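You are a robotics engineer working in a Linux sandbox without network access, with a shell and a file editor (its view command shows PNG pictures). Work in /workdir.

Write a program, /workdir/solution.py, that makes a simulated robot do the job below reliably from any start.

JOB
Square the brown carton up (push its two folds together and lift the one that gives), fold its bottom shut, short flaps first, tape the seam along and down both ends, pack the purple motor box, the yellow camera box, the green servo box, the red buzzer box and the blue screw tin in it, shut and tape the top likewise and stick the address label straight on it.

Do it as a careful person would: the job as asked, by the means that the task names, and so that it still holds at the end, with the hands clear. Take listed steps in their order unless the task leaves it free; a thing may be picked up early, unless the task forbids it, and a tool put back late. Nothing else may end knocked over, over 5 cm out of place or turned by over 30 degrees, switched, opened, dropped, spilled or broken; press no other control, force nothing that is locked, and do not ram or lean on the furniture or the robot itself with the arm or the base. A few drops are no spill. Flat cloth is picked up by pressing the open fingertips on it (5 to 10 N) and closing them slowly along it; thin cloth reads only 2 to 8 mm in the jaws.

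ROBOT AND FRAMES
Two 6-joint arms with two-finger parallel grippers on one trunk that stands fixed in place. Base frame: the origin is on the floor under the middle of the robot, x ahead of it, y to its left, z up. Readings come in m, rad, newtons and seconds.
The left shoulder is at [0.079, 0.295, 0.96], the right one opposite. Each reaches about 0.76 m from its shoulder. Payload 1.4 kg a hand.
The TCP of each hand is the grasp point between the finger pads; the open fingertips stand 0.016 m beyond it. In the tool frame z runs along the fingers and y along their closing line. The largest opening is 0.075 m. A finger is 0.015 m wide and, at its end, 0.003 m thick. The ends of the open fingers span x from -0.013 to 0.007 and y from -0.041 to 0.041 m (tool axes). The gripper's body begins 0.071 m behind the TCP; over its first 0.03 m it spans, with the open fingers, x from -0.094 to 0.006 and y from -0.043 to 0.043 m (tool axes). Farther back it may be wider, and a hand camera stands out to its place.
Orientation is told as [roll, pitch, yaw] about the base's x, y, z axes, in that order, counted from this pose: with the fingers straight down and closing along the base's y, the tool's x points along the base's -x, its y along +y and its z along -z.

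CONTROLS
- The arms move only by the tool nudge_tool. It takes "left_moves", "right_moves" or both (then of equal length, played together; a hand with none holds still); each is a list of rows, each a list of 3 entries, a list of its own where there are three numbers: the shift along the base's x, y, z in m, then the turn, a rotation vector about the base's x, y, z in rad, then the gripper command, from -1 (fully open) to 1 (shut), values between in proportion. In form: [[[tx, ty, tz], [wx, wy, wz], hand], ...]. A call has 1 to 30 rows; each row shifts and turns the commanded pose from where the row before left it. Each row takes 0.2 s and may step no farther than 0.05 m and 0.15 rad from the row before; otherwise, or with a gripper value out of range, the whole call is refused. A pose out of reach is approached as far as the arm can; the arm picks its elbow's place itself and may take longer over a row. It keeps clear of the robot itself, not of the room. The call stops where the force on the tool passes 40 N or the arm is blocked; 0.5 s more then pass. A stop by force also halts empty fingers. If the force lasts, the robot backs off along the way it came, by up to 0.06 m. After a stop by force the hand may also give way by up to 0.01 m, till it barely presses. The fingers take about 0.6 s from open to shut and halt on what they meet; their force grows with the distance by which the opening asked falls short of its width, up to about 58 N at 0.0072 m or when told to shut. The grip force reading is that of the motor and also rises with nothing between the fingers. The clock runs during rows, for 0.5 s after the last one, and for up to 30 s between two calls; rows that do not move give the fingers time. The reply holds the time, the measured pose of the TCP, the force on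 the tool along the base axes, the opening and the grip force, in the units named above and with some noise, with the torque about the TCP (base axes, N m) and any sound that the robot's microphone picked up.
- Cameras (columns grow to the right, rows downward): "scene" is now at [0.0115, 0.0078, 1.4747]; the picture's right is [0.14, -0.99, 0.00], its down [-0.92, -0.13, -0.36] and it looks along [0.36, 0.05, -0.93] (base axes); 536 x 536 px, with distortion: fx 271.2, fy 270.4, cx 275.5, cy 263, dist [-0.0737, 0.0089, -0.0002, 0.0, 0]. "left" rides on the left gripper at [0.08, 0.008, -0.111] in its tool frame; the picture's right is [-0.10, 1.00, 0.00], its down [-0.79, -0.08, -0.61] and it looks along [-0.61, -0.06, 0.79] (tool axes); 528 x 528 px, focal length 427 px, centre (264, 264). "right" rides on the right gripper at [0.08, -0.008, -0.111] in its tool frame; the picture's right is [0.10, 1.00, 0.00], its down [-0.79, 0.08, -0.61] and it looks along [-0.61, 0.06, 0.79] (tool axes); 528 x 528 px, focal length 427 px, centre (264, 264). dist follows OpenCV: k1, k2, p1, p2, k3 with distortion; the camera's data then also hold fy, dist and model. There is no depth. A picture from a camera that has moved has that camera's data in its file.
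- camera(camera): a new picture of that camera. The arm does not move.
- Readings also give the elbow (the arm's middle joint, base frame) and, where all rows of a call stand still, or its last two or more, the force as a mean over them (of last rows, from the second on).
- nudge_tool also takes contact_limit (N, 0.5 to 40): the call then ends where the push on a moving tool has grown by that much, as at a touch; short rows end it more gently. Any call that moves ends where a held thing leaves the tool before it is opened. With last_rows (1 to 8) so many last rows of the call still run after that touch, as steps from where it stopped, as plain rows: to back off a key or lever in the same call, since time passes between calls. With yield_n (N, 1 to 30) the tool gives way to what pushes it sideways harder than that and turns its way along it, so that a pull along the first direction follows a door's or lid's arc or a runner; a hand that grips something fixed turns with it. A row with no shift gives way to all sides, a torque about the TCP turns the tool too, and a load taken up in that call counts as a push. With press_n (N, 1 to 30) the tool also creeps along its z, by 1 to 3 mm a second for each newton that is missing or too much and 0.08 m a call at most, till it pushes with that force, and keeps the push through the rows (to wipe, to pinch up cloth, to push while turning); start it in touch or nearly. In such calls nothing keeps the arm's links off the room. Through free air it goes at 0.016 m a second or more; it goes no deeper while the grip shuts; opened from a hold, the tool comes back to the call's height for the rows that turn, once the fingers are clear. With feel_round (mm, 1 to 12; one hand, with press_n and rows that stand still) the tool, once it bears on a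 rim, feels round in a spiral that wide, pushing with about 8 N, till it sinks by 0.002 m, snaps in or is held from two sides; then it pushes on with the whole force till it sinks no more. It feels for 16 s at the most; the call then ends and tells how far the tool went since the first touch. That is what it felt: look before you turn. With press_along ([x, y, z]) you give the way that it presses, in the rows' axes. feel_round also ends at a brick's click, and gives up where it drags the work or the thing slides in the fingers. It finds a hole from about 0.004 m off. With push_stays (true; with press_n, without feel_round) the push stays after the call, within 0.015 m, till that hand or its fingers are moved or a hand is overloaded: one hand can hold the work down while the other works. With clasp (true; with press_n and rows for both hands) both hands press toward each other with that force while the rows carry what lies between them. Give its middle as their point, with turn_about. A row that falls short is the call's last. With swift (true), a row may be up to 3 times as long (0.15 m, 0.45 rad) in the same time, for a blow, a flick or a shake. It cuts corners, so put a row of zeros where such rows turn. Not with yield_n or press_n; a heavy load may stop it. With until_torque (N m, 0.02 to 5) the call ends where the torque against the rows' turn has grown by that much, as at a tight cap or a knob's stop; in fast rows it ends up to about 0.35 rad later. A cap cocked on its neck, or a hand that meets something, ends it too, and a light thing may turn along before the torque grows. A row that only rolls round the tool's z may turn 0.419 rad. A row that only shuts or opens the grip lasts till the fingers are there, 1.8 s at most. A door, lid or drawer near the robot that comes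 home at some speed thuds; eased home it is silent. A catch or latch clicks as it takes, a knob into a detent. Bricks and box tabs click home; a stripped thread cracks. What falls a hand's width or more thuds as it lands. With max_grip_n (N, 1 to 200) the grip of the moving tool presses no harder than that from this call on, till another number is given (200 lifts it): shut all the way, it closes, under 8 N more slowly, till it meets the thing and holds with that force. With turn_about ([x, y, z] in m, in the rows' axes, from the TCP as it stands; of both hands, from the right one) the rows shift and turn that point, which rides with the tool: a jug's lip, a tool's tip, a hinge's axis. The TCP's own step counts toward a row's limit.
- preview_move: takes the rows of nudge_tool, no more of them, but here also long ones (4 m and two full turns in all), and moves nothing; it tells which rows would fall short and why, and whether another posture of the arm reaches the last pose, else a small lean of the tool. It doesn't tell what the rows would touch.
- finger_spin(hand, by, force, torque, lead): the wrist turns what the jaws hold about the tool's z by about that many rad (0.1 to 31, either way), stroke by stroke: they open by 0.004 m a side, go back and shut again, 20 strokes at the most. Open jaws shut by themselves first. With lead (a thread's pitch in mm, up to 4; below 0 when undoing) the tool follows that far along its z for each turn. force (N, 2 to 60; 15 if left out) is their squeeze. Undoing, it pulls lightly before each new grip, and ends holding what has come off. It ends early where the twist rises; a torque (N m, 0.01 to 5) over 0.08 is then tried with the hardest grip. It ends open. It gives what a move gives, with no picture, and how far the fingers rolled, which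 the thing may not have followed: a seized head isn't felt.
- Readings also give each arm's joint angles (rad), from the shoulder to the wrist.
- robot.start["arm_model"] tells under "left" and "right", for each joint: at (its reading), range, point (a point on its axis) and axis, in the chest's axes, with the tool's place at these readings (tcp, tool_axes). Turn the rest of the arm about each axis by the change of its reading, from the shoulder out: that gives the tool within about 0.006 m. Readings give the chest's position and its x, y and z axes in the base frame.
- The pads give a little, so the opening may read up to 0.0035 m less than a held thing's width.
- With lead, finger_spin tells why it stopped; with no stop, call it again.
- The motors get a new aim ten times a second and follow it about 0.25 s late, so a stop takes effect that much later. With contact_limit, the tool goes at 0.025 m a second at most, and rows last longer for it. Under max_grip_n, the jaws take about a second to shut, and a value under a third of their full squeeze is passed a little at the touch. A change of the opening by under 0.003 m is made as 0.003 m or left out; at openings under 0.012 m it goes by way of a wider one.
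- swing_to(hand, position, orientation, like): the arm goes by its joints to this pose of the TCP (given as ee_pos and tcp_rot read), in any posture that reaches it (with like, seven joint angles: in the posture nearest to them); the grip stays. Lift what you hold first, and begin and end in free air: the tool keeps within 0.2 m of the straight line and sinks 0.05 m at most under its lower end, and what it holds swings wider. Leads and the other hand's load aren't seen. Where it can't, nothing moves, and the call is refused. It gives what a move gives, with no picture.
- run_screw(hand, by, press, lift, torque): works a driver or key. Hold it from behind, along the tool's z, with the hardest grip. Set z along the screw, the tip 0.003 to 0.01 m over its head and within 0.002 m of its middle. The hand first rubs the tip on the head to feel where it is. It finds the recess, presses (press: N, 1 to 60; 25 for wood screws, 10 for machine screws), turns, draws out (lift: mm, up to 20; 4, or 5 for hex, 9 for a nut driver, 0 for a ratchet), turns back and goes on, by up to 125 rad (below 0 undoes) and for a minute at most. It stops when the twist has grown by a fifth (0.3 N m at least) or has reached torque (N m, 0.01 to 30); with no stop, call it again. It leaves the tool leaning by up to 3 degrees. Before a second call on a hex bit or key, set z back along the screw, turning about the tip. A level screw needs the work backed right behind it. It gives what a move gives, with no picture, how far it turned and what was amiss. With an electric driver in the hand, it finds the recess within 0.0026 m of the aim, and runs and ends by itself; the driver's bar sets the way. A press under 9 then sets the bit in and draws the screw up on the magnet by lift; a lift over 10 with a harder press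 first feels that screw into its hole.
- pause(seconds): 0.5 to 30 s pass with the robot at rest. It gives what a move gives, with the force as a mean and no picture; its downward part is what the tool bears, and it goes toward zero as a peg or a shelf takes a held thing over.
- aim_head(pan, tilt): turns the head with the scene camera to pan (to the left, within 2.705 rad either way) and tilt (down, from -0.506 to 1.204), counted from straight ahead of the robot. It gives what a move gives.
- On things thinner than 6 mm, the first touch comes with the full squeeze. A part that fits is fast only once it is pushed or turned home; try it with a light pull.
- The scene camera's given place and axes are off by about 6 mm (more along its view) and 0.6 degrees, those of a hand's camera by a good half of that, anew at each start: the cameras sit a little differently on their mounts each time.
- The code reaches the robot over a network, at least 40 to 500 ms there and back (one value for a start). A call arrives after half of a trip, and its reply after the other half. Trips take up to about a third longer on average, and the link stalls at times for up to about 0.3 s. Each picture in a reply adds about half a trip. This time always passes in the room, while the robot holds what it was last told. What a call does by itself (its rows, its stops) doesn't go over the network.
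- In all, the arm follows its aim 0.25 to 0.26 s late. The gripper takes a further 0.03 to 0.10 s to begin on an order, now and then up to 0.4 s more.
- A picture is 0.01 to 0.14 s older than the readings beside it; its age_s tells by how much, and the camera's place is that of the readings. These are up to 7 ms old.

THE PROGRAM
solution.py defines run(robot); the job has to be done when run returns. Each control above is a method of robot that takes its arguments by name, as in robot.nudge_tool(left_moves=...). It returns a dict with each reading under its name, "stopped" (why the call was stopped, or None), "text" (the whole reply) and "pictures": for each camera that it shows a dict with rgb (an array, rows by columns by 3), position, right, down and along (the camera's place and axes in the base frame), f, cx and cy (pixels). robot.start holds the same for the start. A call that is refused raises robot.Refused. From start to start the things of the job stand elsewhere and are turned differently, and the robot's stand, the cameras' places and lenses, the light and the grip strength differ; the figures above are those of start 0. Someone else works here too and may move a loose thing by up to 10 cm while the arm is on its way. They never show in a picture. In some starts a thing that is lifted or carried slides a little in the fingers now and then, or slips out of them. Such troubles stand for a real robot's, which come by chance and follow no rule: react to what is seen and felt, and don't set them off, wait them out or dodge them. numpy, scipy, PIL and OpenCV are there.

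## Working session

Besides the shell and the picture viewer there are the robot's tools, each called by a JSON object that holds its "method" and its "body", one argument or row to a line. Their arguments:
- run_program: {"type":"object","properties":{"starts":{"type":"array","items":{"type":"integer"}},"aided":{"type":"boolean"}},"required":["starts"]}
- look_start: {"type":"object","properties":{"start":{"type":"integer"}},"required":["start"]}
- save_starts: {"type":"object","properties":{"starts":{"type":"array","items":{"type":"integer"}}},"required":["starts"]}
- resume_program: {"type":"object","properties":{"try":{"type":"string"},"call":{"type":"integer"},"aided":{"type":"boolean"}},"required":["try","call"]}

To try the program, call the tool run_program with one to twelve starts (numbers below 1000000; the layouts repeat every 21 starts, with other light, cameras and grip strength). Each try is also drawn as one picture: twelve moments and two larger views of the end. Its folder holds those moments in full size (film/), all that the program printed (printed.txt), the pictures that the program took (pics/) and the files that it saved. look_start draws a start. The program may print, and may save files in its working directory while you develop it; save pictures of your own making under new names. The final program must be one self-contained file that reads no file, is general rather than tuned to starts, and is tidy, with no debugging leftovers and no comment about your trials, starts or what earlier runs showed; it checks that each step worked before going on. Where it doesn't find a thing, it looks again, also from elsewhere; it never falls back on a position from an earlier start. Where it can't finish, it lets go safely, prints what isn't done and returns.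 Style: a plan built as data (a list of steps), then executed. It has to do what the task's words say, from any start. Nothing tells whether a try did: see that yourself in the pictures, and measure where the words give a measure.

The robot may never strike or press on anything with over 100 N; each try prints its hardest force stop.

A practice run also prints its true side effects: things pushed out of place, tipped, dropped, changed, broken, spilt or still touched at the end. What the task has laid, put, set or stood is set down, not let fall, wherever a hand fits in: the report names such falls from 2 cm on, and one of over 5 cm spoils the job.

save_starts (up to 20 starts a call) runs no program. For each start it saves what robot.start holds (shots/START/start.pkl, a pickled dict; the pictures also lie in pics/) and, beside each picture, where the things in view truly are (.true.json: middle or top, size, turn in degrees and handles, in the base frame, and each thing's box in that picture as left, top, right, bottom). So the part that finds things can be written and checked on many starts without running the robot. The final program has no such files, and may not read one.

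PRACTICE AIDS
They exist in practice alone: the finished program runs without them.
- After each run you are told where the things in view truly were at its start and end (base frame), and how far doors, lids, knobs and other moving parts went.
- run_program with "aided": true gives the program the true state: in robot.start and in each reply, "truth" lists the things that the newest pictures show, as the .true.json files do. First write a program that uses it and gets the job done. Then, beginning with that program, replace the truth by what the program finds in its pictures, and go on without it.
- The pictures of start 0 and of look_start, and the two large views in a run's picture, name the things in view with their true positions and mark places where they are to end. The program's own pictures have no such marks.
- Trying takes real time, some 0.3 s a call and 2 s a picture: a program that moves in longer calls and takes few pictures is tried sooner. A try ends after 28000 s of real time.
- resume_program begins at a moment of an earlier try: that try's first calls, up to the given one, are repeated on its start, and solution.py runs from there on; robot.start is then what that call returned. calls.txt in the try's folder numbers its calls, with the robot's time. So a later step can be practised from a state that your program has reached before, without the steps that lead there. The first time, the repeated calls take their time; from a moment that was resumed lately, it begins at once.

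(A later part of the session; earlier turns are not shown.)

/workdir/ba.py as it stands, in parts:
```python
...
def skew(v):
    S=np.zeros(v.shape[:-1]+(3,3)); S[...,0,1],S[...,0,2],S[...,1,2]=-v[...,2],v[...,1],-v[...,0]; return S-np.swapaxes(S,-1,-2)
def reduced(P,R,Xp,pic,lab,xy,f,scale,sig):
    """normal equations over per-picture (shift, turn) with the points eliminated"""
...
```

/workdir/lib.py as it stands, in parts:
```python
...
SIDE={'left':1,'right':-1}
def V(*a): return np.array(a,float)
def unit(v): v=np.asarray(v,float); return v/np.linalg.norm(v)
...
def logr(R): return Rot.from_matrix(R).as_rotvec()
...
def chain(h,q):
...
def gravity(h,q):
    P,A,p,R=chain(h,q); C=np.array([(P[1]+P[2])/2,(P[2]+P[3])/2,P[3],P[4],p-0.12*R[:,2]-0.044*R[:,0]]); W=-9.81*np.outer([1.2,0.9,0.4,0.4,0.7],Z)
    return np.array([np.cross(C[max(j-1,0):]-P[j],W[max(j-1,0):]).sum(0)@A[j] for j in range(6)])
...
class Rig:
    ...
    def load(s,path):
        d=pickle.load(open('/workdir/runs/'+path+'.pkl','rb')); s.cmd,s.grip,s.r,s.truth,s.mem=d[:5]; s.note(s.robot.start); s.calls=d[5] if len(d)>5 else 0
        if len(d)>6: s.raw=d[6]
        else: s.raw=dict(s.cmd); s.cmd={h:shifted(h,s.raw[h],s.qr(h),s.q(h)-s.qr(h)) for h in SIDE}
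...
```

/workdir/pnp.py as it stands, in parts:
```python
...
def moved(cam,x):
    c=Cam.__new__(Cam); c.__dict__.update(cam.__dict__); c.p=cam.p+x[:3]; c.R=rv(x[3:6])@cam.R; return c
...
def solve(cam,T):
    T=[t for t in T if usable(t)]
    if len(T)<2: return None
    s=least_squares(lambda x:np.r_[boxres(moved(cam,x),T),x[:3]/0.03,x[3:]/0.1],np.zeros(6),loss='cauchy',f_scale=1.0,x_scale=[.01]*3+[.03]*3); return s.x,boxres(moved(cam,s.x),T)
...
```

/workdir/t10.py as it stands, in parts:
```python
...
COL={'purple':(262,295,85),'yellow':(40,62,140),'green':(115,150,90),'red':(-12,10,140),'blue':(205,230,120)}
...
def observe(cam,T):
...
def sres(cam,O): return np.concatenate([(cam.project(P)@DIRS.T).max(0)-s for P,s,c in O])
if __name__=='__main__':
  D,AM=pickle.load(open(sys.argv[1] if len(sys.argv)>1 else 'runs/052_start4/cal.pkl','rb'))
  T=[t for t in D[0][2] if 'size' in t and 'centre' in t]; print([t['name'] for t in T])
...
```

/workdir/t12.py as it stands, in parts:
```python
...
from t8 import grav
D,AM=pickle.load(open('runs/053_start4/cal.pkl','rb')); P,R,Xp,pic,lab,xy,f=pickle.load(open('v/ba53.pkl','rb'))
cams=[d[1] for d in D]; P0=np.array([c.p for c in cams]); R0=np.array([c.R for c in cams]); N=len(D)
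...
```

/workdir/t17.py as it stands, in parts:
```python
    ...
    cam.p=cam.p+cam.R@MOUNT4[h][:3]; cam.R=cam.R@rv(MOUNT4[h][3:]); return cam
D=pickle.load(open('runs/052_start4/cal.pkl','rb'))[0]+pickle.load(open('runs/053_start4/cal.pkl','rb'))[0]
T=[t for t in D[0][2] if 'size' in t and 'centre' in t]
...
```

```bash
cd /workdir; cat > t18.py <<'EOF'
from ba import *
from t10 import observe,sres,moved,COL
D,AM=pickle.load(open('runs/053_start4/cal.pkl','rb')); P,R,Xp,pic,lab,xy,f=pickle.load(open('v/ba53.pkl','rb')); n1=len(D)
S1,g,back,en=reduced(P,R,Xp,pic,lab,xy,f,0.7,0.5*np.ones(len(lab)))
xh=np.c_[P-[d[1].p for d in D],logr(R@np.swapaxes([d[1].R for d in D],1,2))].ravel(); b1=S1@xh-g
D=D+pickle.load(open('runs/052_start4/cal.pkl','rb'))[0]; N=len(D); P0=np.array([d[1].p for d in D]); R0=np.array([d[1].R for d in D])
T=[t for t in D[n1][2] if 'size' in t and 'centre' in t]; O=[observe(d[1],T) for d in D]
def Jq(h,q,pc): Pj,A,p,Rt=chain(h,q); return np.vstack([np.cross(A,pc-Pj).T,A.T])
def build(extra,x=None,anchor=True):
    cols=[];sig=[];names=[]
    def add(name,blocks,s):
        k=len(s); M=np.zeros((N,6,k))
        for i,B in blocks: M[i]=B
        cols.append(M.reshape(6*N,k)); sig.extend(s); names.append((name,k))
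    def mount(i): Z3=np.zeros((3,3)); return np.block([[R0[i],Z3],[Z3,R0[i]]])
    def rigid(i,o): return np.block([[np.eye(3),-skew(P0[i]-o)],[np.zeros((3,3)),np.eye(3)]])
    add('scene',[(i,mount(i)) for i in range(N) if D[i][0]=='scene'],[.006]*3+[.008]*3)
    if 'world' in extra: add('world',[(i,rigid(i,V(0,0,0.96))) for i in range(N)],[.01]*6)
    for h in SIDE:
        I=[i for i in range(N) if D[i][0]==h]; add(h[0]+' mount',[(i,mount(i)) for i in I],[.003]*3+[.005]*3)
        add(h[0]+' off',[(i,Jq(h,D[i][3],P0[i])) for i in I],[.04]*6)
        add(h[0]+' grav',[(i,Jq(h,D[i][3],P0[i])*gravity(h,D[i][3])) for i in I],[1e-5,.002,.002,.005,.01,.01])
        add(h[0]+' play',[(i,Jq(h,D[i][3],P0[i])*np.tanh(gravity(h,D[i][3])/0.05)) for i in I],[1e-5,1e-5,1e-5,.004,.004,1e-5])
        if 'base' in extra: add(h[0]+' base',[(i,rigid(i,V(0.06,0.3*SIDE[h],0.96))) for i in I],[.006]*6)
        if 'scale' in extra: add(h[0]+' scale',[(i,Jq(h,D[i][3],P0[i])*(D[i][3]-V(0,0.3,1.3,0.5,1.57,0))) for i in I],[.02]*6)
        if 'len' in extra:
            def L(i): Pj,A,p,Rt=chain(h,D[i][3]); return np.vstack([np.array([unit(Pj[k+1]-Pj[k]) for k in range(4)]).T,np.zeros((3,4))])
            add(h[0]+' len',[(i,L(i)) for i in I],[.004]*4)
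    for i in range(N):
        if D[i][0]!='scene': add(i,[(i,Jq(D[i][0],D[i][3],P0[i]))],[0.002]*6)
    A=np.hstack(cols)*sig; x=np.zeros((N,6))
    for sc in(15,8,4,2,1.5):
        S=np.zeros((6*N,6*N)); b=np.zeros(6*N); S[:6*n1,:6*n1]=S1; b[:6*n1]=b1; c0=0; allr=[]
        for i in range(N):
            if not O[i] or not anchor: continue
            fn=lambda y:(lambda r:(r-r.mean(1,keepdims=True)*0.8).ravel())(sres(moved(D[i][1],y),O[i]).reshape(-1,12)); r=fn(x[i]); J=np.array([(fn(x[i]+e*1e-4)-r)/1e-4 for e in np.eye(6)]).T; w=1/(1+(r/sc)**2)/max(sc,2.5)**2
            y=J@x[i]-r; S[6*i:6*i+6,6*i:6*i+6]+=J.T*w@J; b[6*i:6*i+6]+=J.T*w@y; allr.append(r)
        H=A.T@S@A+np.eye(A.shape[1]); u=np.linalg.solve(H,A.T@b); x=(A@u).reshape(N,6)
    d=x[:n1].ravel()-xh; r=np.concatenate(allr); print(extra,'sfm',round(d@S1@d+2*d@g),'prior',round(u@u),'sil',np.log(1+(r/1.5)**2).sum().round(),np.median(abs(r)).round(2),'logdet',np.linalg.slogdet(H)[1].round())
    th=u*sig; sd=np.sqrt(np.diag(np.linalg.inv(H)))*sig; k=0
    for nm,c in names:
        if isinstance(nm,str) and 'play' not in nm: print('   ',nm,(th[k:k+c]*1000).round(1),(sd[k:k+c]*1000).round(1) if nm in('world',) else '')
        k+=c
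for e in([],['world'],['base'],['len'],['world','len','scale']): build(e)
EOF
time python t18.py
```

```text
[] sfm 610 prior 758 sil 2444.0 2.38 logdet 1798.0
    scene [-7.7  5.1 -3.5 -8.8 -6.7  8.6] 
    l mount [ 1.8  1.1 -0.2 -3.5 -1.1 -1. ] 
    l off [-7.3  5.1 -4.3 29.9 -8.7 11.7] 
    l grav [ 0.   0.8 -0.4 13.  12.2  0. ] 
    r mount [-0.6 -3.5  5.4 -0.1  7.3  4.7] 
    r off [ -4.7  -1.    5.   43.3   7.  -34. ] 
    r grav [  0.    1.3  -0.8  -2.5 -21.5  -0. ] 
['world'] sfm 555 prior 449 sil 637.0 0.68 logdet 1881.0
    scene [ -7.5   8.1  -1.3 -11.9  -6.   10.1] 
    world [  8.2   2.3  -4.2  -3.  -16.8  -1.7] [0.6 0.7 1.4 1.5 2.5 1.1]
    l mount [ 1.6  1.7 -1.8 -3.1 -1.8 -2.4] 
    l off [-3.8  7.6  0.8 29.6 -8.7 13.3] 
    l grav [ 0.   0.8  0.3  6.8 19.4 -0. ] 
    r mount [-1.1 -2.7  3.   0.6  6.5  4.5] 
    r off [ -3.5   6.3   9.1  36.9   5.8 -29.8] 
    r grav [  0.    0.8   0.    1.7 -13.   -0. ] 
['base'] sfm 154 prior 230 sil 513.0 0.57 logdet 1899.0
    scene [-8.4  2.3 -5.5 -5.7 -6.1  8.2] 
    l mount [ 1.8  1.8 -2.5 -3.5 -1.7 -2.3] 
    l off [-5.   1.8 -0.9 32.3 -9.7 13.8] 
    l grav [ 0.   0.9  0.1  7.8 10.3  0. ] 
    l base [ 8.4  1.1 -0.5  1.2 -5.2  0.1] 
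    r mount [-1.5 -2.1  0.4  2.1  5.4  4.5] 
    r off [ -0.   20.3   9.1  29.7   0.9 -20.5] 
    r grav [ 0.   0.6  0.5  8.7  7.7 -0. ] 
    r base [ 11.4   0.2   1.8  -6.9 -25.9  -0. ] 
['len'] sfm 672 prior 580 sil 1365.0 1.22 logdet 1857.0
    scene [-7.8  3.1 -4.3 -7.  -6.4  8.5] 
    l mount [ 2.4 -1.1  2.2 -3.  -2.  -1.9] 
    l off [ -9.3  11.2  -3.9  34.6 -10.5  10.6] 
    l grav [ 0.   0.4 -0.9  6.1 20.3  0. ] 
    l len [ 5.7  0.4 -0.4 -5.4] 
    r mount [-1.6 -5.5  6.8  1.6  6.4  4.9] 
    r off [ -6.9   7.4  14.2  39.    6.7 -35.9] 
    r grav [  0.    0.6  -1.3  -3.4 -16.2  -0. ] 
    r len [11.3  0.9 -2.3 -8.2] 
['world', 'len', 'scale'] sfm 479 prior 353 sil 627.0 0.68 logdet 1979.0
    scene [ -8.    7.7  -1.7 -10.4  -6.6   8.9] 
    world [  7.2   2.7  -7.6  -3.1 -17.7  -4.3] [0.7 0.7 1.5 1.5 2.6 1.3]
    l mount [ 1.9  1.6 -1.2 -3.4 -1.5 -2.1] 
    l off [-4.8  1.9  1.2 35.5 -9.1 13.2] 
    l grav [ 0.   2.1 -0.7  1.2  8.9 -0. ] 
    l scale [ -2.7 -14.4  -3.3  -4.3  -4.8  -1.6] 
    l len [-0.5  0.5  0.2 -1.4] 
    r mount [-1.5 -4.   4.2  1.4  5.9  4.6] 
    r off [ -2.2  11.2  18.8  36.8   6.3 -30.8] 
    r grav [ 0.   1.1 -1.4 -1.9  4.9 -0. ] 
    r scale [  1.3 -12.3  -8.3  -4.6   4.9  -0.5] 
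    r len [ 2.7  2.2 -0.3 -5. ] 
real	0m5.342s
user	0m7.542s
sys	0m0.449s
```

```bash
cd /workdir; ls; wc -l *.py
```

```text
__pycache__
ba.py
cal0.py
kin0.py
last.sh
lay.py
lib.py
mont.py
ov.py
pics
plan.py
pnp.py
prim.py
runs
see.py
shots
solution.py
start0
t1.py
t10.py
t11.py
t12.py
t13.py
t14.py
t15.py
t16.py
t17.py
t18.py
t2.py
t3.py
t4.py
t5.py
t6.py
t7.py
t8.py
t9.py
v
   50 ba.py
   36 cal0.py
   16 kin0.py
   29 lay.py
  204 lib.py
   13 mont.py
   23 ov.py
   99 plan.py
   28 pnp.py
  152 prim.py
   16 see.py
   14 solution.py
   11 t1.py
   37 t10.py
   14 t11.py
   33 t12.py
   11 t13.py
   12 t14.py
    9 t15.py
   33 t16.py
   18 t17.py
   44 t18.py
    8 t2.py
   28 t3.py
   17 t4.py
   16 t5.py
    6 t6.py
   16 t7.py
   23 t8.py
   15 t9.py
 1031 total
```

```bash
cd /workdir; cat lib.py plan.py
```

```text
import numpy as np, cv2, pickle, json
from scipy.spatial.transform import Rotation as Rot
np.set_printoptions(precision=4,suppress=True,linewidth=170)
TABLE=0.74
X,Y,Z=np.eye(3)
DOWN=np.diag([-1.,1,-1])
SIDE={'left':1,'right':-1}
def V(*a): return np.array(a,float)
def unit(v): v=np.asarray(v,float); return v/np.linalg.norm(v)
def rv(v): return Rot.from_rotvec(v).as_matrix()
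def logr(R): return Rot.from_matrix(R).as_rotvec()
def Rx(d): return rv(X*np.radians(d))
def Ry(d): return rv(Y*np.radians(d))
def Rz(d): return rv(Z*np.radians(d))
def from_rpy(a): return Rot.from_euler('xyz',a).as_matrix()@DOWN
def to_rpy(R): return Rot.from_matrix(R@DOWN).as_euler('xyz').tolist()
def tool(z,x):
    z=unit(z); x=unit(np.asarray(x,float)-z*np.dot(x,z)); return np.c_[x,np.cross(z,x),z]
QLO=V(-2.583,-1.536,0.035,-1.536,0.035,-2.059); QHI=V(3.019,2.059,3.054,1.536,3.107,2.059)
L1,L2,A2=0.264,np.hypot(0.245,0.06),np.arctan2(0.06,0.245)
T0=np.array([[0,0,1.],[0,1,0],[-1,0,0]])
def ik(h,p,R):
    s=SIDE[h]
    w=p-0.1663*R[:,2]-0.044*R[:,0]-V(0.06,0.3*s,0.96)
    az=np.arctan2(w[1],w[0])
    M=rv(-Z*az)@R@T0.T
    pitch=np.arctan2(-M[2,0],M[0,0]); yaw=np.arcsin(np.clip(M[1,0],-1,1)); roll=np.arctan2(-M[1,2],M[1,1])
    r=np.hypot(w[0],w[1])-0.02-0.074*np.cos(pitch); z=w[2]+0.074*np.sin(pitch)
    d=np.hypot(r,z); c=(d*d-L1*L1-L2*L2)/(2*L1*L2)
    if abs(c)>1: return None
    bend=np.arccos(c)
    q2=np.arctan2(r,z)-np.arctan2(L2*np.sin(bend),L1+L2*np.cos(bend))
    q3=bend+A2
    return V(-s*az,q2,q3,pitch-q2-q3+np.pi/2,np.pi/2+s*yaw,-s*roll)
def chain(h,q):
    s=SIDE[h]
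    R=rv(-s*q[0]*Z); p0=V(0.06,0.3*s,0.96); p1=p0+R@V(0.02,0,0)
    R=R@rv(Y*q[1]); ay=R[:,1]; p2=p1+R@V(0,0,0.264)
    R=R@rv(Y*(q[2]-np.pi/2)); p3=p2+R@V(0.245,0,0.06)
    R=R@rv(Y*q[3]); p4=p3+R@V(0.074,0,0); a5=s*R[:,2]
    R=R@rv(s*Z*(q[4]-np.pi/2)); a6=-s*R[:,0]
    R=R@rv(-s*X*q[5]); p=p4+R@V(0.1663,0,-0.044)
    return np.array([p0,p1,p2,p3,p4,p4]),np.array([-s*Z,ay,ay,ay,a5,a6]),p,R@T0
def fk(h,q): return chain(h,q)[2:]
def jac(h,q):
    P,A,p,R=chain(h,q); return np.vstack([np.cross(A,p-P).T,A.T])
def margin(h,p,R):
    q=ik(h,p,R)
    if q is None: return -9
    return min((q-QLO).min(),(QHI-q).min(),q[2]-A2-0.2)
def grip_for(w): return float(np.clip(1-2*w/0.075,-1,1))

OFF4={'left':V(-4.1,8.5,0.8,29.5,-8.9,13.2)/1e3,'right':V(-2.7,6,6.3,38,5.7,-30.6)/1e3}
MOUNT4={'left':V(1.6,1.5,-1.3,-2.9,-1.9,-2.3)/1e3,'right':V(-1,-2.9,3.8,0.1,6.9,4.8)/1e3,'scene':V(-7.5,7.9,-1.3,-11.4,-6.3,9.6)/1e3}
def gravity(h,q):
    P,A,p,R=chain(h,q); C=np.array([(P[1]+P[2])/2,(P[2]+P[3])/2,P[3],P[4],p-0.12*R[:,2]-0.044*R[:,0]]); W=-9.81*np.outer([1.2,0.9,0.4,0.4,0.7],Z)
    return np.array([np.cross(C[max(j-1,0):]-P[j],W[max(j-1,0):]).sum(0)@A[j] for j in range(6)])
def slack(h,q):
    t=gravity(h,q); return (V(0,0.75,0.4,3,3,0)*t+V(0,0,0,3,3.8,0)*np.tanh(t/0.05))/1e3
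def shifted(h,w,q,dq):
    p0,R0=fk(h,q); p1,R1=fk(h,q+dq); D=R1@R0.T; return p1+D@(w[0]-p0),D@w[1]
class Cam:
    def __init__(s,d):
        s.rgb=d.get('rgb'); s.p=np.array(d['position'],float)
        s.R=Rot.from_matrix(np.array([d['right'],d['down'],d['along']],float).T).as_matrix()
        s.K=np.array([[d['f'],0,d['cx']],[0,d.get('fy',d['f']),d['cy']],[0,0,1.]]); s.dist=np.array(d.get('dist',np.zeros(5)),float)
    def project(s,P):
        c=(np.asarray(P,float)-s.p)@s.R; x=c[...,:2]/c[...,2:]; r2=(x*x).sum(-1,keepdims=True)
        x=x*(1+s.dist[0]*r2+s.dist[1]*r2*r2)
        return x*[s.K[0,0],s.K[1,1]]+s.K[:2,2]
    def ray(s,uv):
        d=(np.asarray(uv,float)-s.K[:2,2])/[s.K[0,0],s.K[1,1]]; x=d.copy()
        for _ in range(8):
            r2=(x*x).sum(-1,keepdims=True); x=d/(1+s.dist[0]*r2+s.dist[1]*r2*r2)
        return np.concatenate([x,np.ones_like(x[...,:1])],-1)@s.R.T
    def hit(s,uv,z):
        r=s.ray(uv); return s.p+r*((z-s.p[2])/r[...,2:])
def load_cam(path):
    d=json.load(open(path[:-4]+'.json')); d['rgb']=cv2.imread(path)[...,::-1].copy(); return Cam(d)

class Rig:
    def __init__(s,robot):
        s.robot=robot; s.r=dict(robot.start); s.truth={}; s.calls=-1; s.mem={}; s.off=OFF4; s.mount=MOUNT4; s.note(robot.start)
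        s.cmd={h:s.pose(h) for h in SIDE}; s.raw={h:s.read(h) for h in SIDE}; s.grip={h:grip_for(s.r[h+'_opening']) for h in SIDE}
    def note(s,r):
        s.r.update(r); s.calls+=1
        for k in r:
            if 'sound' in k or 'heard' in k: print('  SOUND',k,r[k])
            if 'out of reach' in k: print('  SHORT',k[:10],str(r[k])[:110])
        for t in r.get('truth') or []: s.truth[t['name']]=t
        return r
    def read(s,h): return np.array(s.r[h+'_ee_pos']),from_rpy(s.r[h+'_tcp_rot'])
    def qr(s,h): return np.delete(np.array(s.r[h+'_joint angles']),2)
    def q(s,h): q=s.qr(h); return q+s.off[h]+slack(h,q)
    def pose(s,h): q=s.qr(h); return shifted(h,s.read(h),q,s.q(h)-q)
    def toraw(s,h,w):
        q=ik(h,*w[:2]); q=s.q(h) if q is None else q; return shifted(h,w,q,-s.off[h]-slack(h,q))
    def force(s,h): return np.array(s.r[h+'_ft_force'])
    def look(s,c='scene'):
        cam=Cam(s.note(s.robot.camera(camera=c))['pictures'][c])
        if c!='scene': q=s.qr(c); cam.p,cam.R=shifted(c,(cam.p,cam.R),q,s.q(c)-q)
        cam.p=cam.p+cam.R@s.mount[c][:3]; cam.R=cam.R@rv(s.mount[c][3:]); return cam
    def save(s,name):
        pickle.dump((s.cmd,s.grip,s.r,s.truth,s.mem,s.calls,s.raw),open(name+'.pkl','wb')); print('CHECKPOINT',name,'call',s.calls,'clock',s.r['clock'])
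    def load(s,path):
        d=pickle.load(open('/workdir/runs/'+path+'.pkl','rb')); s.cmd,s.grip,s.r,s.truth,s.mem=d[:5]; s.note(s.robot.start); s.calls=d[5] if len(d)>5 else 0
        if len(d)>6: s.raw=d[6]
        else: s.raw=dict(s.cmd); s.cmd={h:shifted(h,s.raw[h],s.qr(h),s.q(h)-s.qr(h)) for h in SIDE}
    def swing(s,h,p,R):
        s.note(s.robot.swing_to(hand=h,position=[float(a) for a in p],orientation=to_rpy(R))); s.cmd[h]=(np.array(p,float),R)
    def move(s,left=None,right=None,step=0.036,turn=0.12,hold=0,**kw):
        """each hand: waypoint (p,R[,grip]) or list of them"""
        way={h:(w if isinstance(w,list) else [w]) for h,w in (('left',left),('right',right)) if w is not None}
        n=max(len(w) for w in way.values()); cur={h:s.cmd[h]+(s.grip[h],) for h in way}; track={h:[] for h in way}
        for i in range(n):
            seg={}
            for h,w in way.items():
                t=w[min(i,len(w)-1)]; p,R,g=cur[h]
                t=(p if t[0] is None else np.array(t[0],float),R if t[1] is None else t[1],t[2] if len(t)>2 else g)
                seg[h]=(t[0]-p,logr(t[1]@R.T),t[2]); 
            k=max(1,*[int(np.ceil(max(np.linalg.norm(d)/step,np.linalg.norm(w)/turn)-1e-6)) for d,w,g in seg.values()])
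            for h,(d,w,g) in seg.items():
                for j in range(k): cur[h]=(cur[h][0]+d/k,rv(w/k)@cur[h][1],g); track[h].append(cur[h])
        rows={h:[] for h in way}; raws={h:[] for h in way}
        for h in way:
            track[h]+=[cur[h]]*hold; p,R=s.raw[h]; last=s.cmd[h]
            for t in track[h]:
                p1,R1=(p,R) if np.allclose(t[0],last[0],atol=1e-7) and np.allclose(t[1],last[1],atol=1e-7) else s.toraw(h,t); last=t
                rows[h].append([(p1-p).tolist(),(logr(R1@R.T).round(9)).tolist(),float(t[2])]); p,R=p1,R1; raws[h].append((p,R))
        N=len(next(iter(rows.values())))
        for a in range(0,N,30):
            r=s.note(s.robot.nudge_tool(**{h+'_moves':rows[h][a:a+30] for h in way},**kw))
            for h in way:
                t=track[h][min(a+30,N)-1]; s.cmd[h]=t[:2]; s.grip[h]=t[2]; s.raw[h]=raws[h][min(a+30,N)-1]
            for h in way:
                if r['stopped'] or any(k.startswith(h) and 'out of reach' in k for k in r): s.cmd[h]=s.pose(h); s.raw[h]=s.read(h)
            if r['stopped']:
                if 'contact_limit' not in kw: print('  STOPPED',r['stopped'][:95])
                return r['stopped']
    def hand(s,h,w,hold=3,**kw): return s.move(**{h:(None,None,grip_for(w))},hold=hold,**kw)
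    def show(s,h,tag=''):
        p,R=s.pose(h); print(f"{tag} t={s.r['clock']} {h} p={p} err={((p-s.cmd[h][0])*1000).round(1)} rot={np.degrees(logr(R@s.cmd[h][1].T)).round(1)} F={s.force(h)} T={s.r[h+'_ft_torque']} open={s.r[h+'_opening']} g={s.r[h+'_grasp_force']}")
    def angles(s):
        b=s.truth.get('brown carton',{})
        return ' '.join(f"{''.join(w[0] for w in n[13:].split()[:2]).upper()}={t['now']:.0f}" for n,t in sorted(s.truth.items()) if 'now' in t)+f" | {b.get('centre')} yaw {b.get('yaw')} tilt {b.get('tilt')}"
def tip(p,R): return (np.array(p)-0.016*R[:,2]+0.003*R[:,0],R)
def at(p,R,off): return (np.array(p)-R@np.array(off),R)
def brief(g,names=('left wall','left bottom flap','right bottom flap','front bottom flap','back bottom flap')):
    g.look(); b=g.truth['brown carton']; T={t['name']:t for t in g.r['truth']}
    return ' '.join(f"{''.join(w[0] for w in n.split()[:2]).upper()}={T['brown carton '+n]['now']:.0f}" if 'brown carton '+n in T else '?' for n in names)+f" {b['centre']} y{b['yaw']:.0f} t{b['tilt']}"
CAMP={'left':V(0.08,0.008,-0.111),'right':V(0.08,-0.008,-0.111)}
CAMA={'left':unit([-0.61,-0.06,0.79]),'right':unit([-0.61,0.06,0.79])}
def viewpose(h,target,d,dist,up=0.25):
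    """tool pose whose camera looks along d at target; target appears above the fingers"""
    d=unit(d); a=unit(CAMA[h]+V(-0.79,0,-0.61)*up); best=None
    R0=Rot.align_vectors([d],[a])[0].as_matrix()
    for k in range(0,360,10):
        R=rv(d*np.radians(k))@R0; p=target-d*dist-R@CAMP[h]; m=min(margin(h,p,R),0.3)+0.5*(p[2]-(target-d*dist)[2])
        if best is None or m>best[0]: best=(m,p,R)
    return best[1:]
def jway(g,h,p,R,dq=0.11,ds=0.035):
    q0=ik(h,*g.cmd[h]); q1=ik(h,p,R); n=2
    while True:
        W=[fk(h,q0+(q1-q0)*k/n) for k in range(n+1)]
        if all(np.linalg.norm(a[0]-b[0])<=ds and np.linalg.norm(logr(b[1]@a[1].T))<=dq for a,b in zip(W,W[1:])): return W[1:]
        n+=1
def gunR(t,e):
    e=np.radians(e); u=-np.cos(e)*t-np.sin(e)*Z; v=-np.sin(e)*t+np.cos(e)*Z; return np.c_[u,v,np.cross(u,v)]
def graspR(al,flip):
    a=np.radians(al); z=V(np.sin(a),0,-np.cos(a)); y=Y*flip; return np.c_[np.cross(y,z),y,z]
def aimpose(h,target,d,dist,x=-Z,up=0.15):
    a=unit(CAMA[h]+V(0.79,0,0.61)*up); R=Rot.align_vectors([unit(d),x],[a,X],weights=[np.inf,1])[0].as_matrix()
    return target-unit(d)*dist-R@CAMP[h],R
def gun_true(t):
    from scipy.optimize import least_squares
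    c=np.array(t['centre']); hd=np.array(t['handles'][0])-c
    best=None
    for k in range(12):
        def f(w):
            R=rv(w); d=(np.degrees(np.arctan2(R[1,0],R[0,0]))-t['yaw']+180)%360-180
            return np.r_[(R@V(-0.094,-0.016,0)-hd)*1000,d*np.hypot(R[0,0],R[1,0]),np.degrees(np.arccos(np.clip(R[2,2],-1,1)))-t['tilt']]
        s=least_squares(f,Rot.random(random_state=k).as_rotvec())
        if best is None or s.cost<best.cost: best=s
    return c,rv(best.x)
def carton_true(T):
    """carton frame (x to left wall, y front->back, z bottom->top) from truth list"""
    A=[];B=[]; W={'front':(-Y*0.0765,X),'back':(Y*0.0765,-X),'left':(X*0.112,Y),'right':(-X*0.112,-Y)}
    for t in T:
        n=t['name'].split()
        if n[0]!='brown' or len(n)<4 or n[2] not in W: continue
        c,ax=W[n[2]]
        if n[3]=='wall': a=c; b=t['centre']; ax=-Z
        else:
            s=-1 if n[3]=='bottom' else 1; a=c+Z*s*(0.045 if n[2] in('front','back') else 0.042); b=t['pivot']; ax=-s*ax
        for k in (-0.06,0.06): A.append(a+k*ax); B.append(np.array(b)+k*np.array(t['axis']))
    if len(A)<4: return None
    A=np.array(A);B=np.array(B); R=Rot.align_vectors(B-B.mean(0),A-A.mean(0))[0].as_matrix()
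    return B.mean(0)-R@A.mean(0),R
def state(g,cam='scene'):
    g.look(cam); T=g.r['truth']; f=carton_true(T)
    s=' '.join(f"{''.join(w[0] for w in t['name'][13:].split()[:2]).upper()}={t['now']:.0f}" for t in sorted(T,key=lambda t:t['name'][-9:]) if 'now' in t)
    if f is None: return s
    g.mem['carton']=f
    return f"c={f[0].round(3)} ex={f[1][:,0].round(2)} ez={f[1][:,2].round(2)} "+s
from lib import *
OTHER={'left':'right','right':'left'}
def turn(axis,a):
    c,s=np.cos(a),np.sin(a); i,j=(axis+1)%3,(axis+2)%3; R=np.zeros((len(a),3,3)); R[:,axis,axis]=1
    R[:,i,i]=R[:,j,j]=c; R[:,i,j]=-s; R[:,j,i]=s; return R
def hand_balls(h,w):
    B=[]
    for s in(-1,1):
        for z,x0,t in((0.012,-0.009,0.003),(0,-0.018,0.005),(-0.015,-0.032,0.007),(-0.03,-0.046,0.008),(-0.045,-0.062,0.009),(-0.062,-0.083,0.011)):
            B+=[(x,s*(w/2+t*0.9),z,t+0.001) for x in np.linspace(x0,0.006-t,2+int(-x0/0.025))]
    B+=[(x,y,-0.086,0.016) for x in(-0.079,-0.044,-0.009) for y in(-0.028,0,0.028)]
    B+=[(-0.044,0,z,0.031) for z in(-0.12,-0.15,-0.18)]+[(x,0,-0.128,0.007) for x in(0,0.02,0.04,0.06)]+[(0.088,0.008*SIDE[h],-0.122,0.017)]
    return np.array(B)
def balls(h,Q,local):
    s=SIDE[h]; Q=np.atleast_2d(Q); R=turn(2,-s*Q[:,0]); p1=V(0.06,0.3*s,0.96)+R[:,:,0]*0.02
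    R=R@turn(1,Q[:,1]); p2=p1+R[:,:,2]*0.264
    R=R@turn(1,Q[:,2]-np.pi/2); p2b=p2+R[:,:,2]*0.055; p3=p2+R@V(0.245,0,0.06)
    R=R@turn(1,Q[:,3]); p4=p3+R[:,:,0]*0.074; motor=p4+R[:,:,2]*0.055
    R=R@turn(2,s*(Q[:,4]-np.pi/2))@turn(0,-s*Q[:,5]); p=p4+R@V(0.1663,0,-0.044); R=R@T0
    arm=[p1+(p2-p1)*u for u in(0.4,0.7,1)]+[p2b+(p3-p2b)*u for u in(0,0.25,0.5,0.75,1)]+[p4,motor]
    C=np.concatenate([np.stack(arm,1),p[:,None]+np.einsum('nij,kj->nki',R,local[:,:3])],1)
    return C,np.r_[[0.042]*3,[0.036]*5,0.034,0.036,local[:,3]]
def gaps(h,Q,local,boxes,other=None):
    """least distance to each box (and last to the other arm) for each posture"""
    C,r=balls(h,Q,local); out=[]
    for c,R,half in boxes:
        d=np.abs((C-c)@R)-half; out.append((np.linalg.norm(np.maximum(d,0),axis=2)+np.minimum(d.max(2),0)-r).min(1))
    if other is not None:
        D=np.sqrt(np.maximum((C**2).sum(2)[...,None]+(other[0]**2).sum(1)-2*C@other[0].T,0)); out.append((D-r[:,None]-other[1]).min((1,2))-0.015)
    return np.array(out).T
WEIGHT=V(0.45,0.4,0.35,0.25,0.2,0.12)
def route(h,q0,q1,local,boxes,other,keep=0.03,seed=0):
    need=np.minimum(keep,gaps(h,[q0,q1],local,boxes,other).min(0)-0.004); rng=np.random.default_rng(seed)
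    def dist(a,b): return np.linalg.norm((a-b)*WEIGHT,axis=-1)
    def free(a,b): return (gaps(h,np.linspace(a,b,2+int(dist(a,b)/0.012)),local,boxes,other)>=need).all()
    if free(q0,q1): return [q0,q1]
    lo=np.maximum(QLO+0.08,np.minimum(q0,q1)-0.7); hi=np.minimum(QHI-0.04,np.maximum(q0,q1)+0.7); lo[2]=max(lo[2],A2+0.25)
    trees=[([q0],[-1]),([q1],[-1])]; path=None
    def grow(tree,q,reach):
        i=int(np.argmin(dist(np.array(tree[0]),q))); a=tree[0][i]; b=a+(q-a)*min(1,reach/max(dist(a,q),1e-9))
        if not free(a,b): return None
        tree[0].append(b); tree[1].append(i); return b
    def back(tree):
        i=len(tree[0])-1; P=[]
        while i>=0: P.append(tree[0][i]); i=tree[1][i]
        return P
    for it in range(3000):
        b=grow(trees[it%2],rng.uniform(lo,hi),rng.choice([0.04,0.12]))
        if b is not None and grow(trees[1-it%2],b,9) is not None: path=back(trees[0])[::-1]+back(trees[1])[1:]; break
    if path is None: return None
    for it in range(80):
        i,j=sorted(rng.integers(0,len(path)-1,2))
        if i==j: continue
        a=path[i]+(path[i+1]-path[i])*rng.random(); b=path[j]+(path[j+1]-path[j])*rng.random()
        if free(a,b): path=path[:i+1]+[a,b]+path[j+1:]
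    out=[path[0]]; i=0
    while i<len(path)-1:
        i=next(j for j in range(len(path)-1,i,-1) if j==i+1 or free(path[i],path[j])); out.append(path[i])
    return out
def rows_of(h,path,ds=0.035,dq=0.11):
    W=[]
    for a,b in zip(path,path[1:]):
        n=1
        while True:
            w=[fk(h,q) for q in np.linspace(a,b,n+1)]
            if all(np.linalg.norm(u[0]-v[0])<=ds and np.linalg.norm(logr(v[1]@u[1].T))<=dq for u,v in zip(w,w[1:])): break
            n+=1
        W+=w[1:]
    return W
I3=np.eye(3)
FIXED=[(V(0.6,0,0.64),I3,V(0.36,0.9,0.10)),(V(0.0,0,0.79),I3,V(0.165,0.42,0.108)),(V(0,0,1.2),I3,V(0.06,0.05,0.4))]
def carton_boxes(c,R,ang):
    """ang: dict like {'LB':deg}; walls as one block"""
    out=[(c,R,V(0.1135,0.078,0.0465))]
    for k,n,d,half,zh in(('L',X,0.112,0.073,0.042),('R',-X,0.112,0.073,0.042),('F',-Y,0.0765,0.11,0.045),('B',Y,0.0765,0.11,0.045)):
        for e,s in(('B',-1),('T',1)):
            a=np.radians(ang.get(k+e,0)); u=-np.sin(a)*n+np.cos(a)*Z*s; m=np.cross(Z,n)
            out.append((c+R@(n*d+Z*s*zh+u*0.038),R@np.c_[u,m,np.cross(u,m)],V(0.038,half,0.0015)))
    return out
def truth_boxes(g):
    T=g.truth; out=list(FIXED)+[(V(g.mem.get('board',0.74)+0.05,0,0.9),I3,V(0.05,0.3,0.2))]
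    for n,t in T.items():
        if n.split()[0] in('purple','yellow','green','blue','label','address') or n=='red buzzer box' or (n=='red tape gun' and not g.mem.get('gun_held')):
            out.append((np.array(t['centre']),Rz(t['yaw']),np.array(t['size'])/2))
    ang={''.join(w[0] for w in n[13:].split()[:2]).upper():t['now'] for n,t in T.items() if 'now' in t}
    return out+carton_boxes(*g.mem['carton'],ang)
def local_of(g,h,w=None):
    B=hand_balls(h,max(g.r[h+'_opening'],w or 0))
    return np.vstack([B,g.mem['load'][h]]) if h in g.mem.get('load',{}) else B
def other_of(g,h):
    k=OTHER[h]; C,r=balls(k,g.q(k),local_of(g,k)); return C[0],r
def goto(g,h,w,width=None,ds=0.035,dq=0.11):
    q0=ik(h,*g.cmd[h]); q0=g.q(h) if q0 is None else q0; q1=ik(h,*w[:2]); assert q1 is not None and margin(h,*w[:2])>0,'goto unreachable'
    loc=local_of(g,h,width); B=truth_boxes(g); o=other_of(g,h); e=gaps(h,q1,loc,B,o)[0]
    if e.min()<0.004: print('  goal close',e.argmin(),len(B),e.min().round(3)); assert e.min()>-0.004
    P=route(h,q0,q1,loc,B,o); assert P is not None,'no route'
    return g.move(**{h:[a+((grip_for(width),) if width is not None else ()) for a in rows_of(h,P,ds,dq)]},hold=1)
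def clear(g,h,w,width=0):
    q=ik(h,*w[:2]); return None if q is None else gaps(h,q,hand_balls(h,width),truth_boxes(g),other_of(g,h))[0]
```

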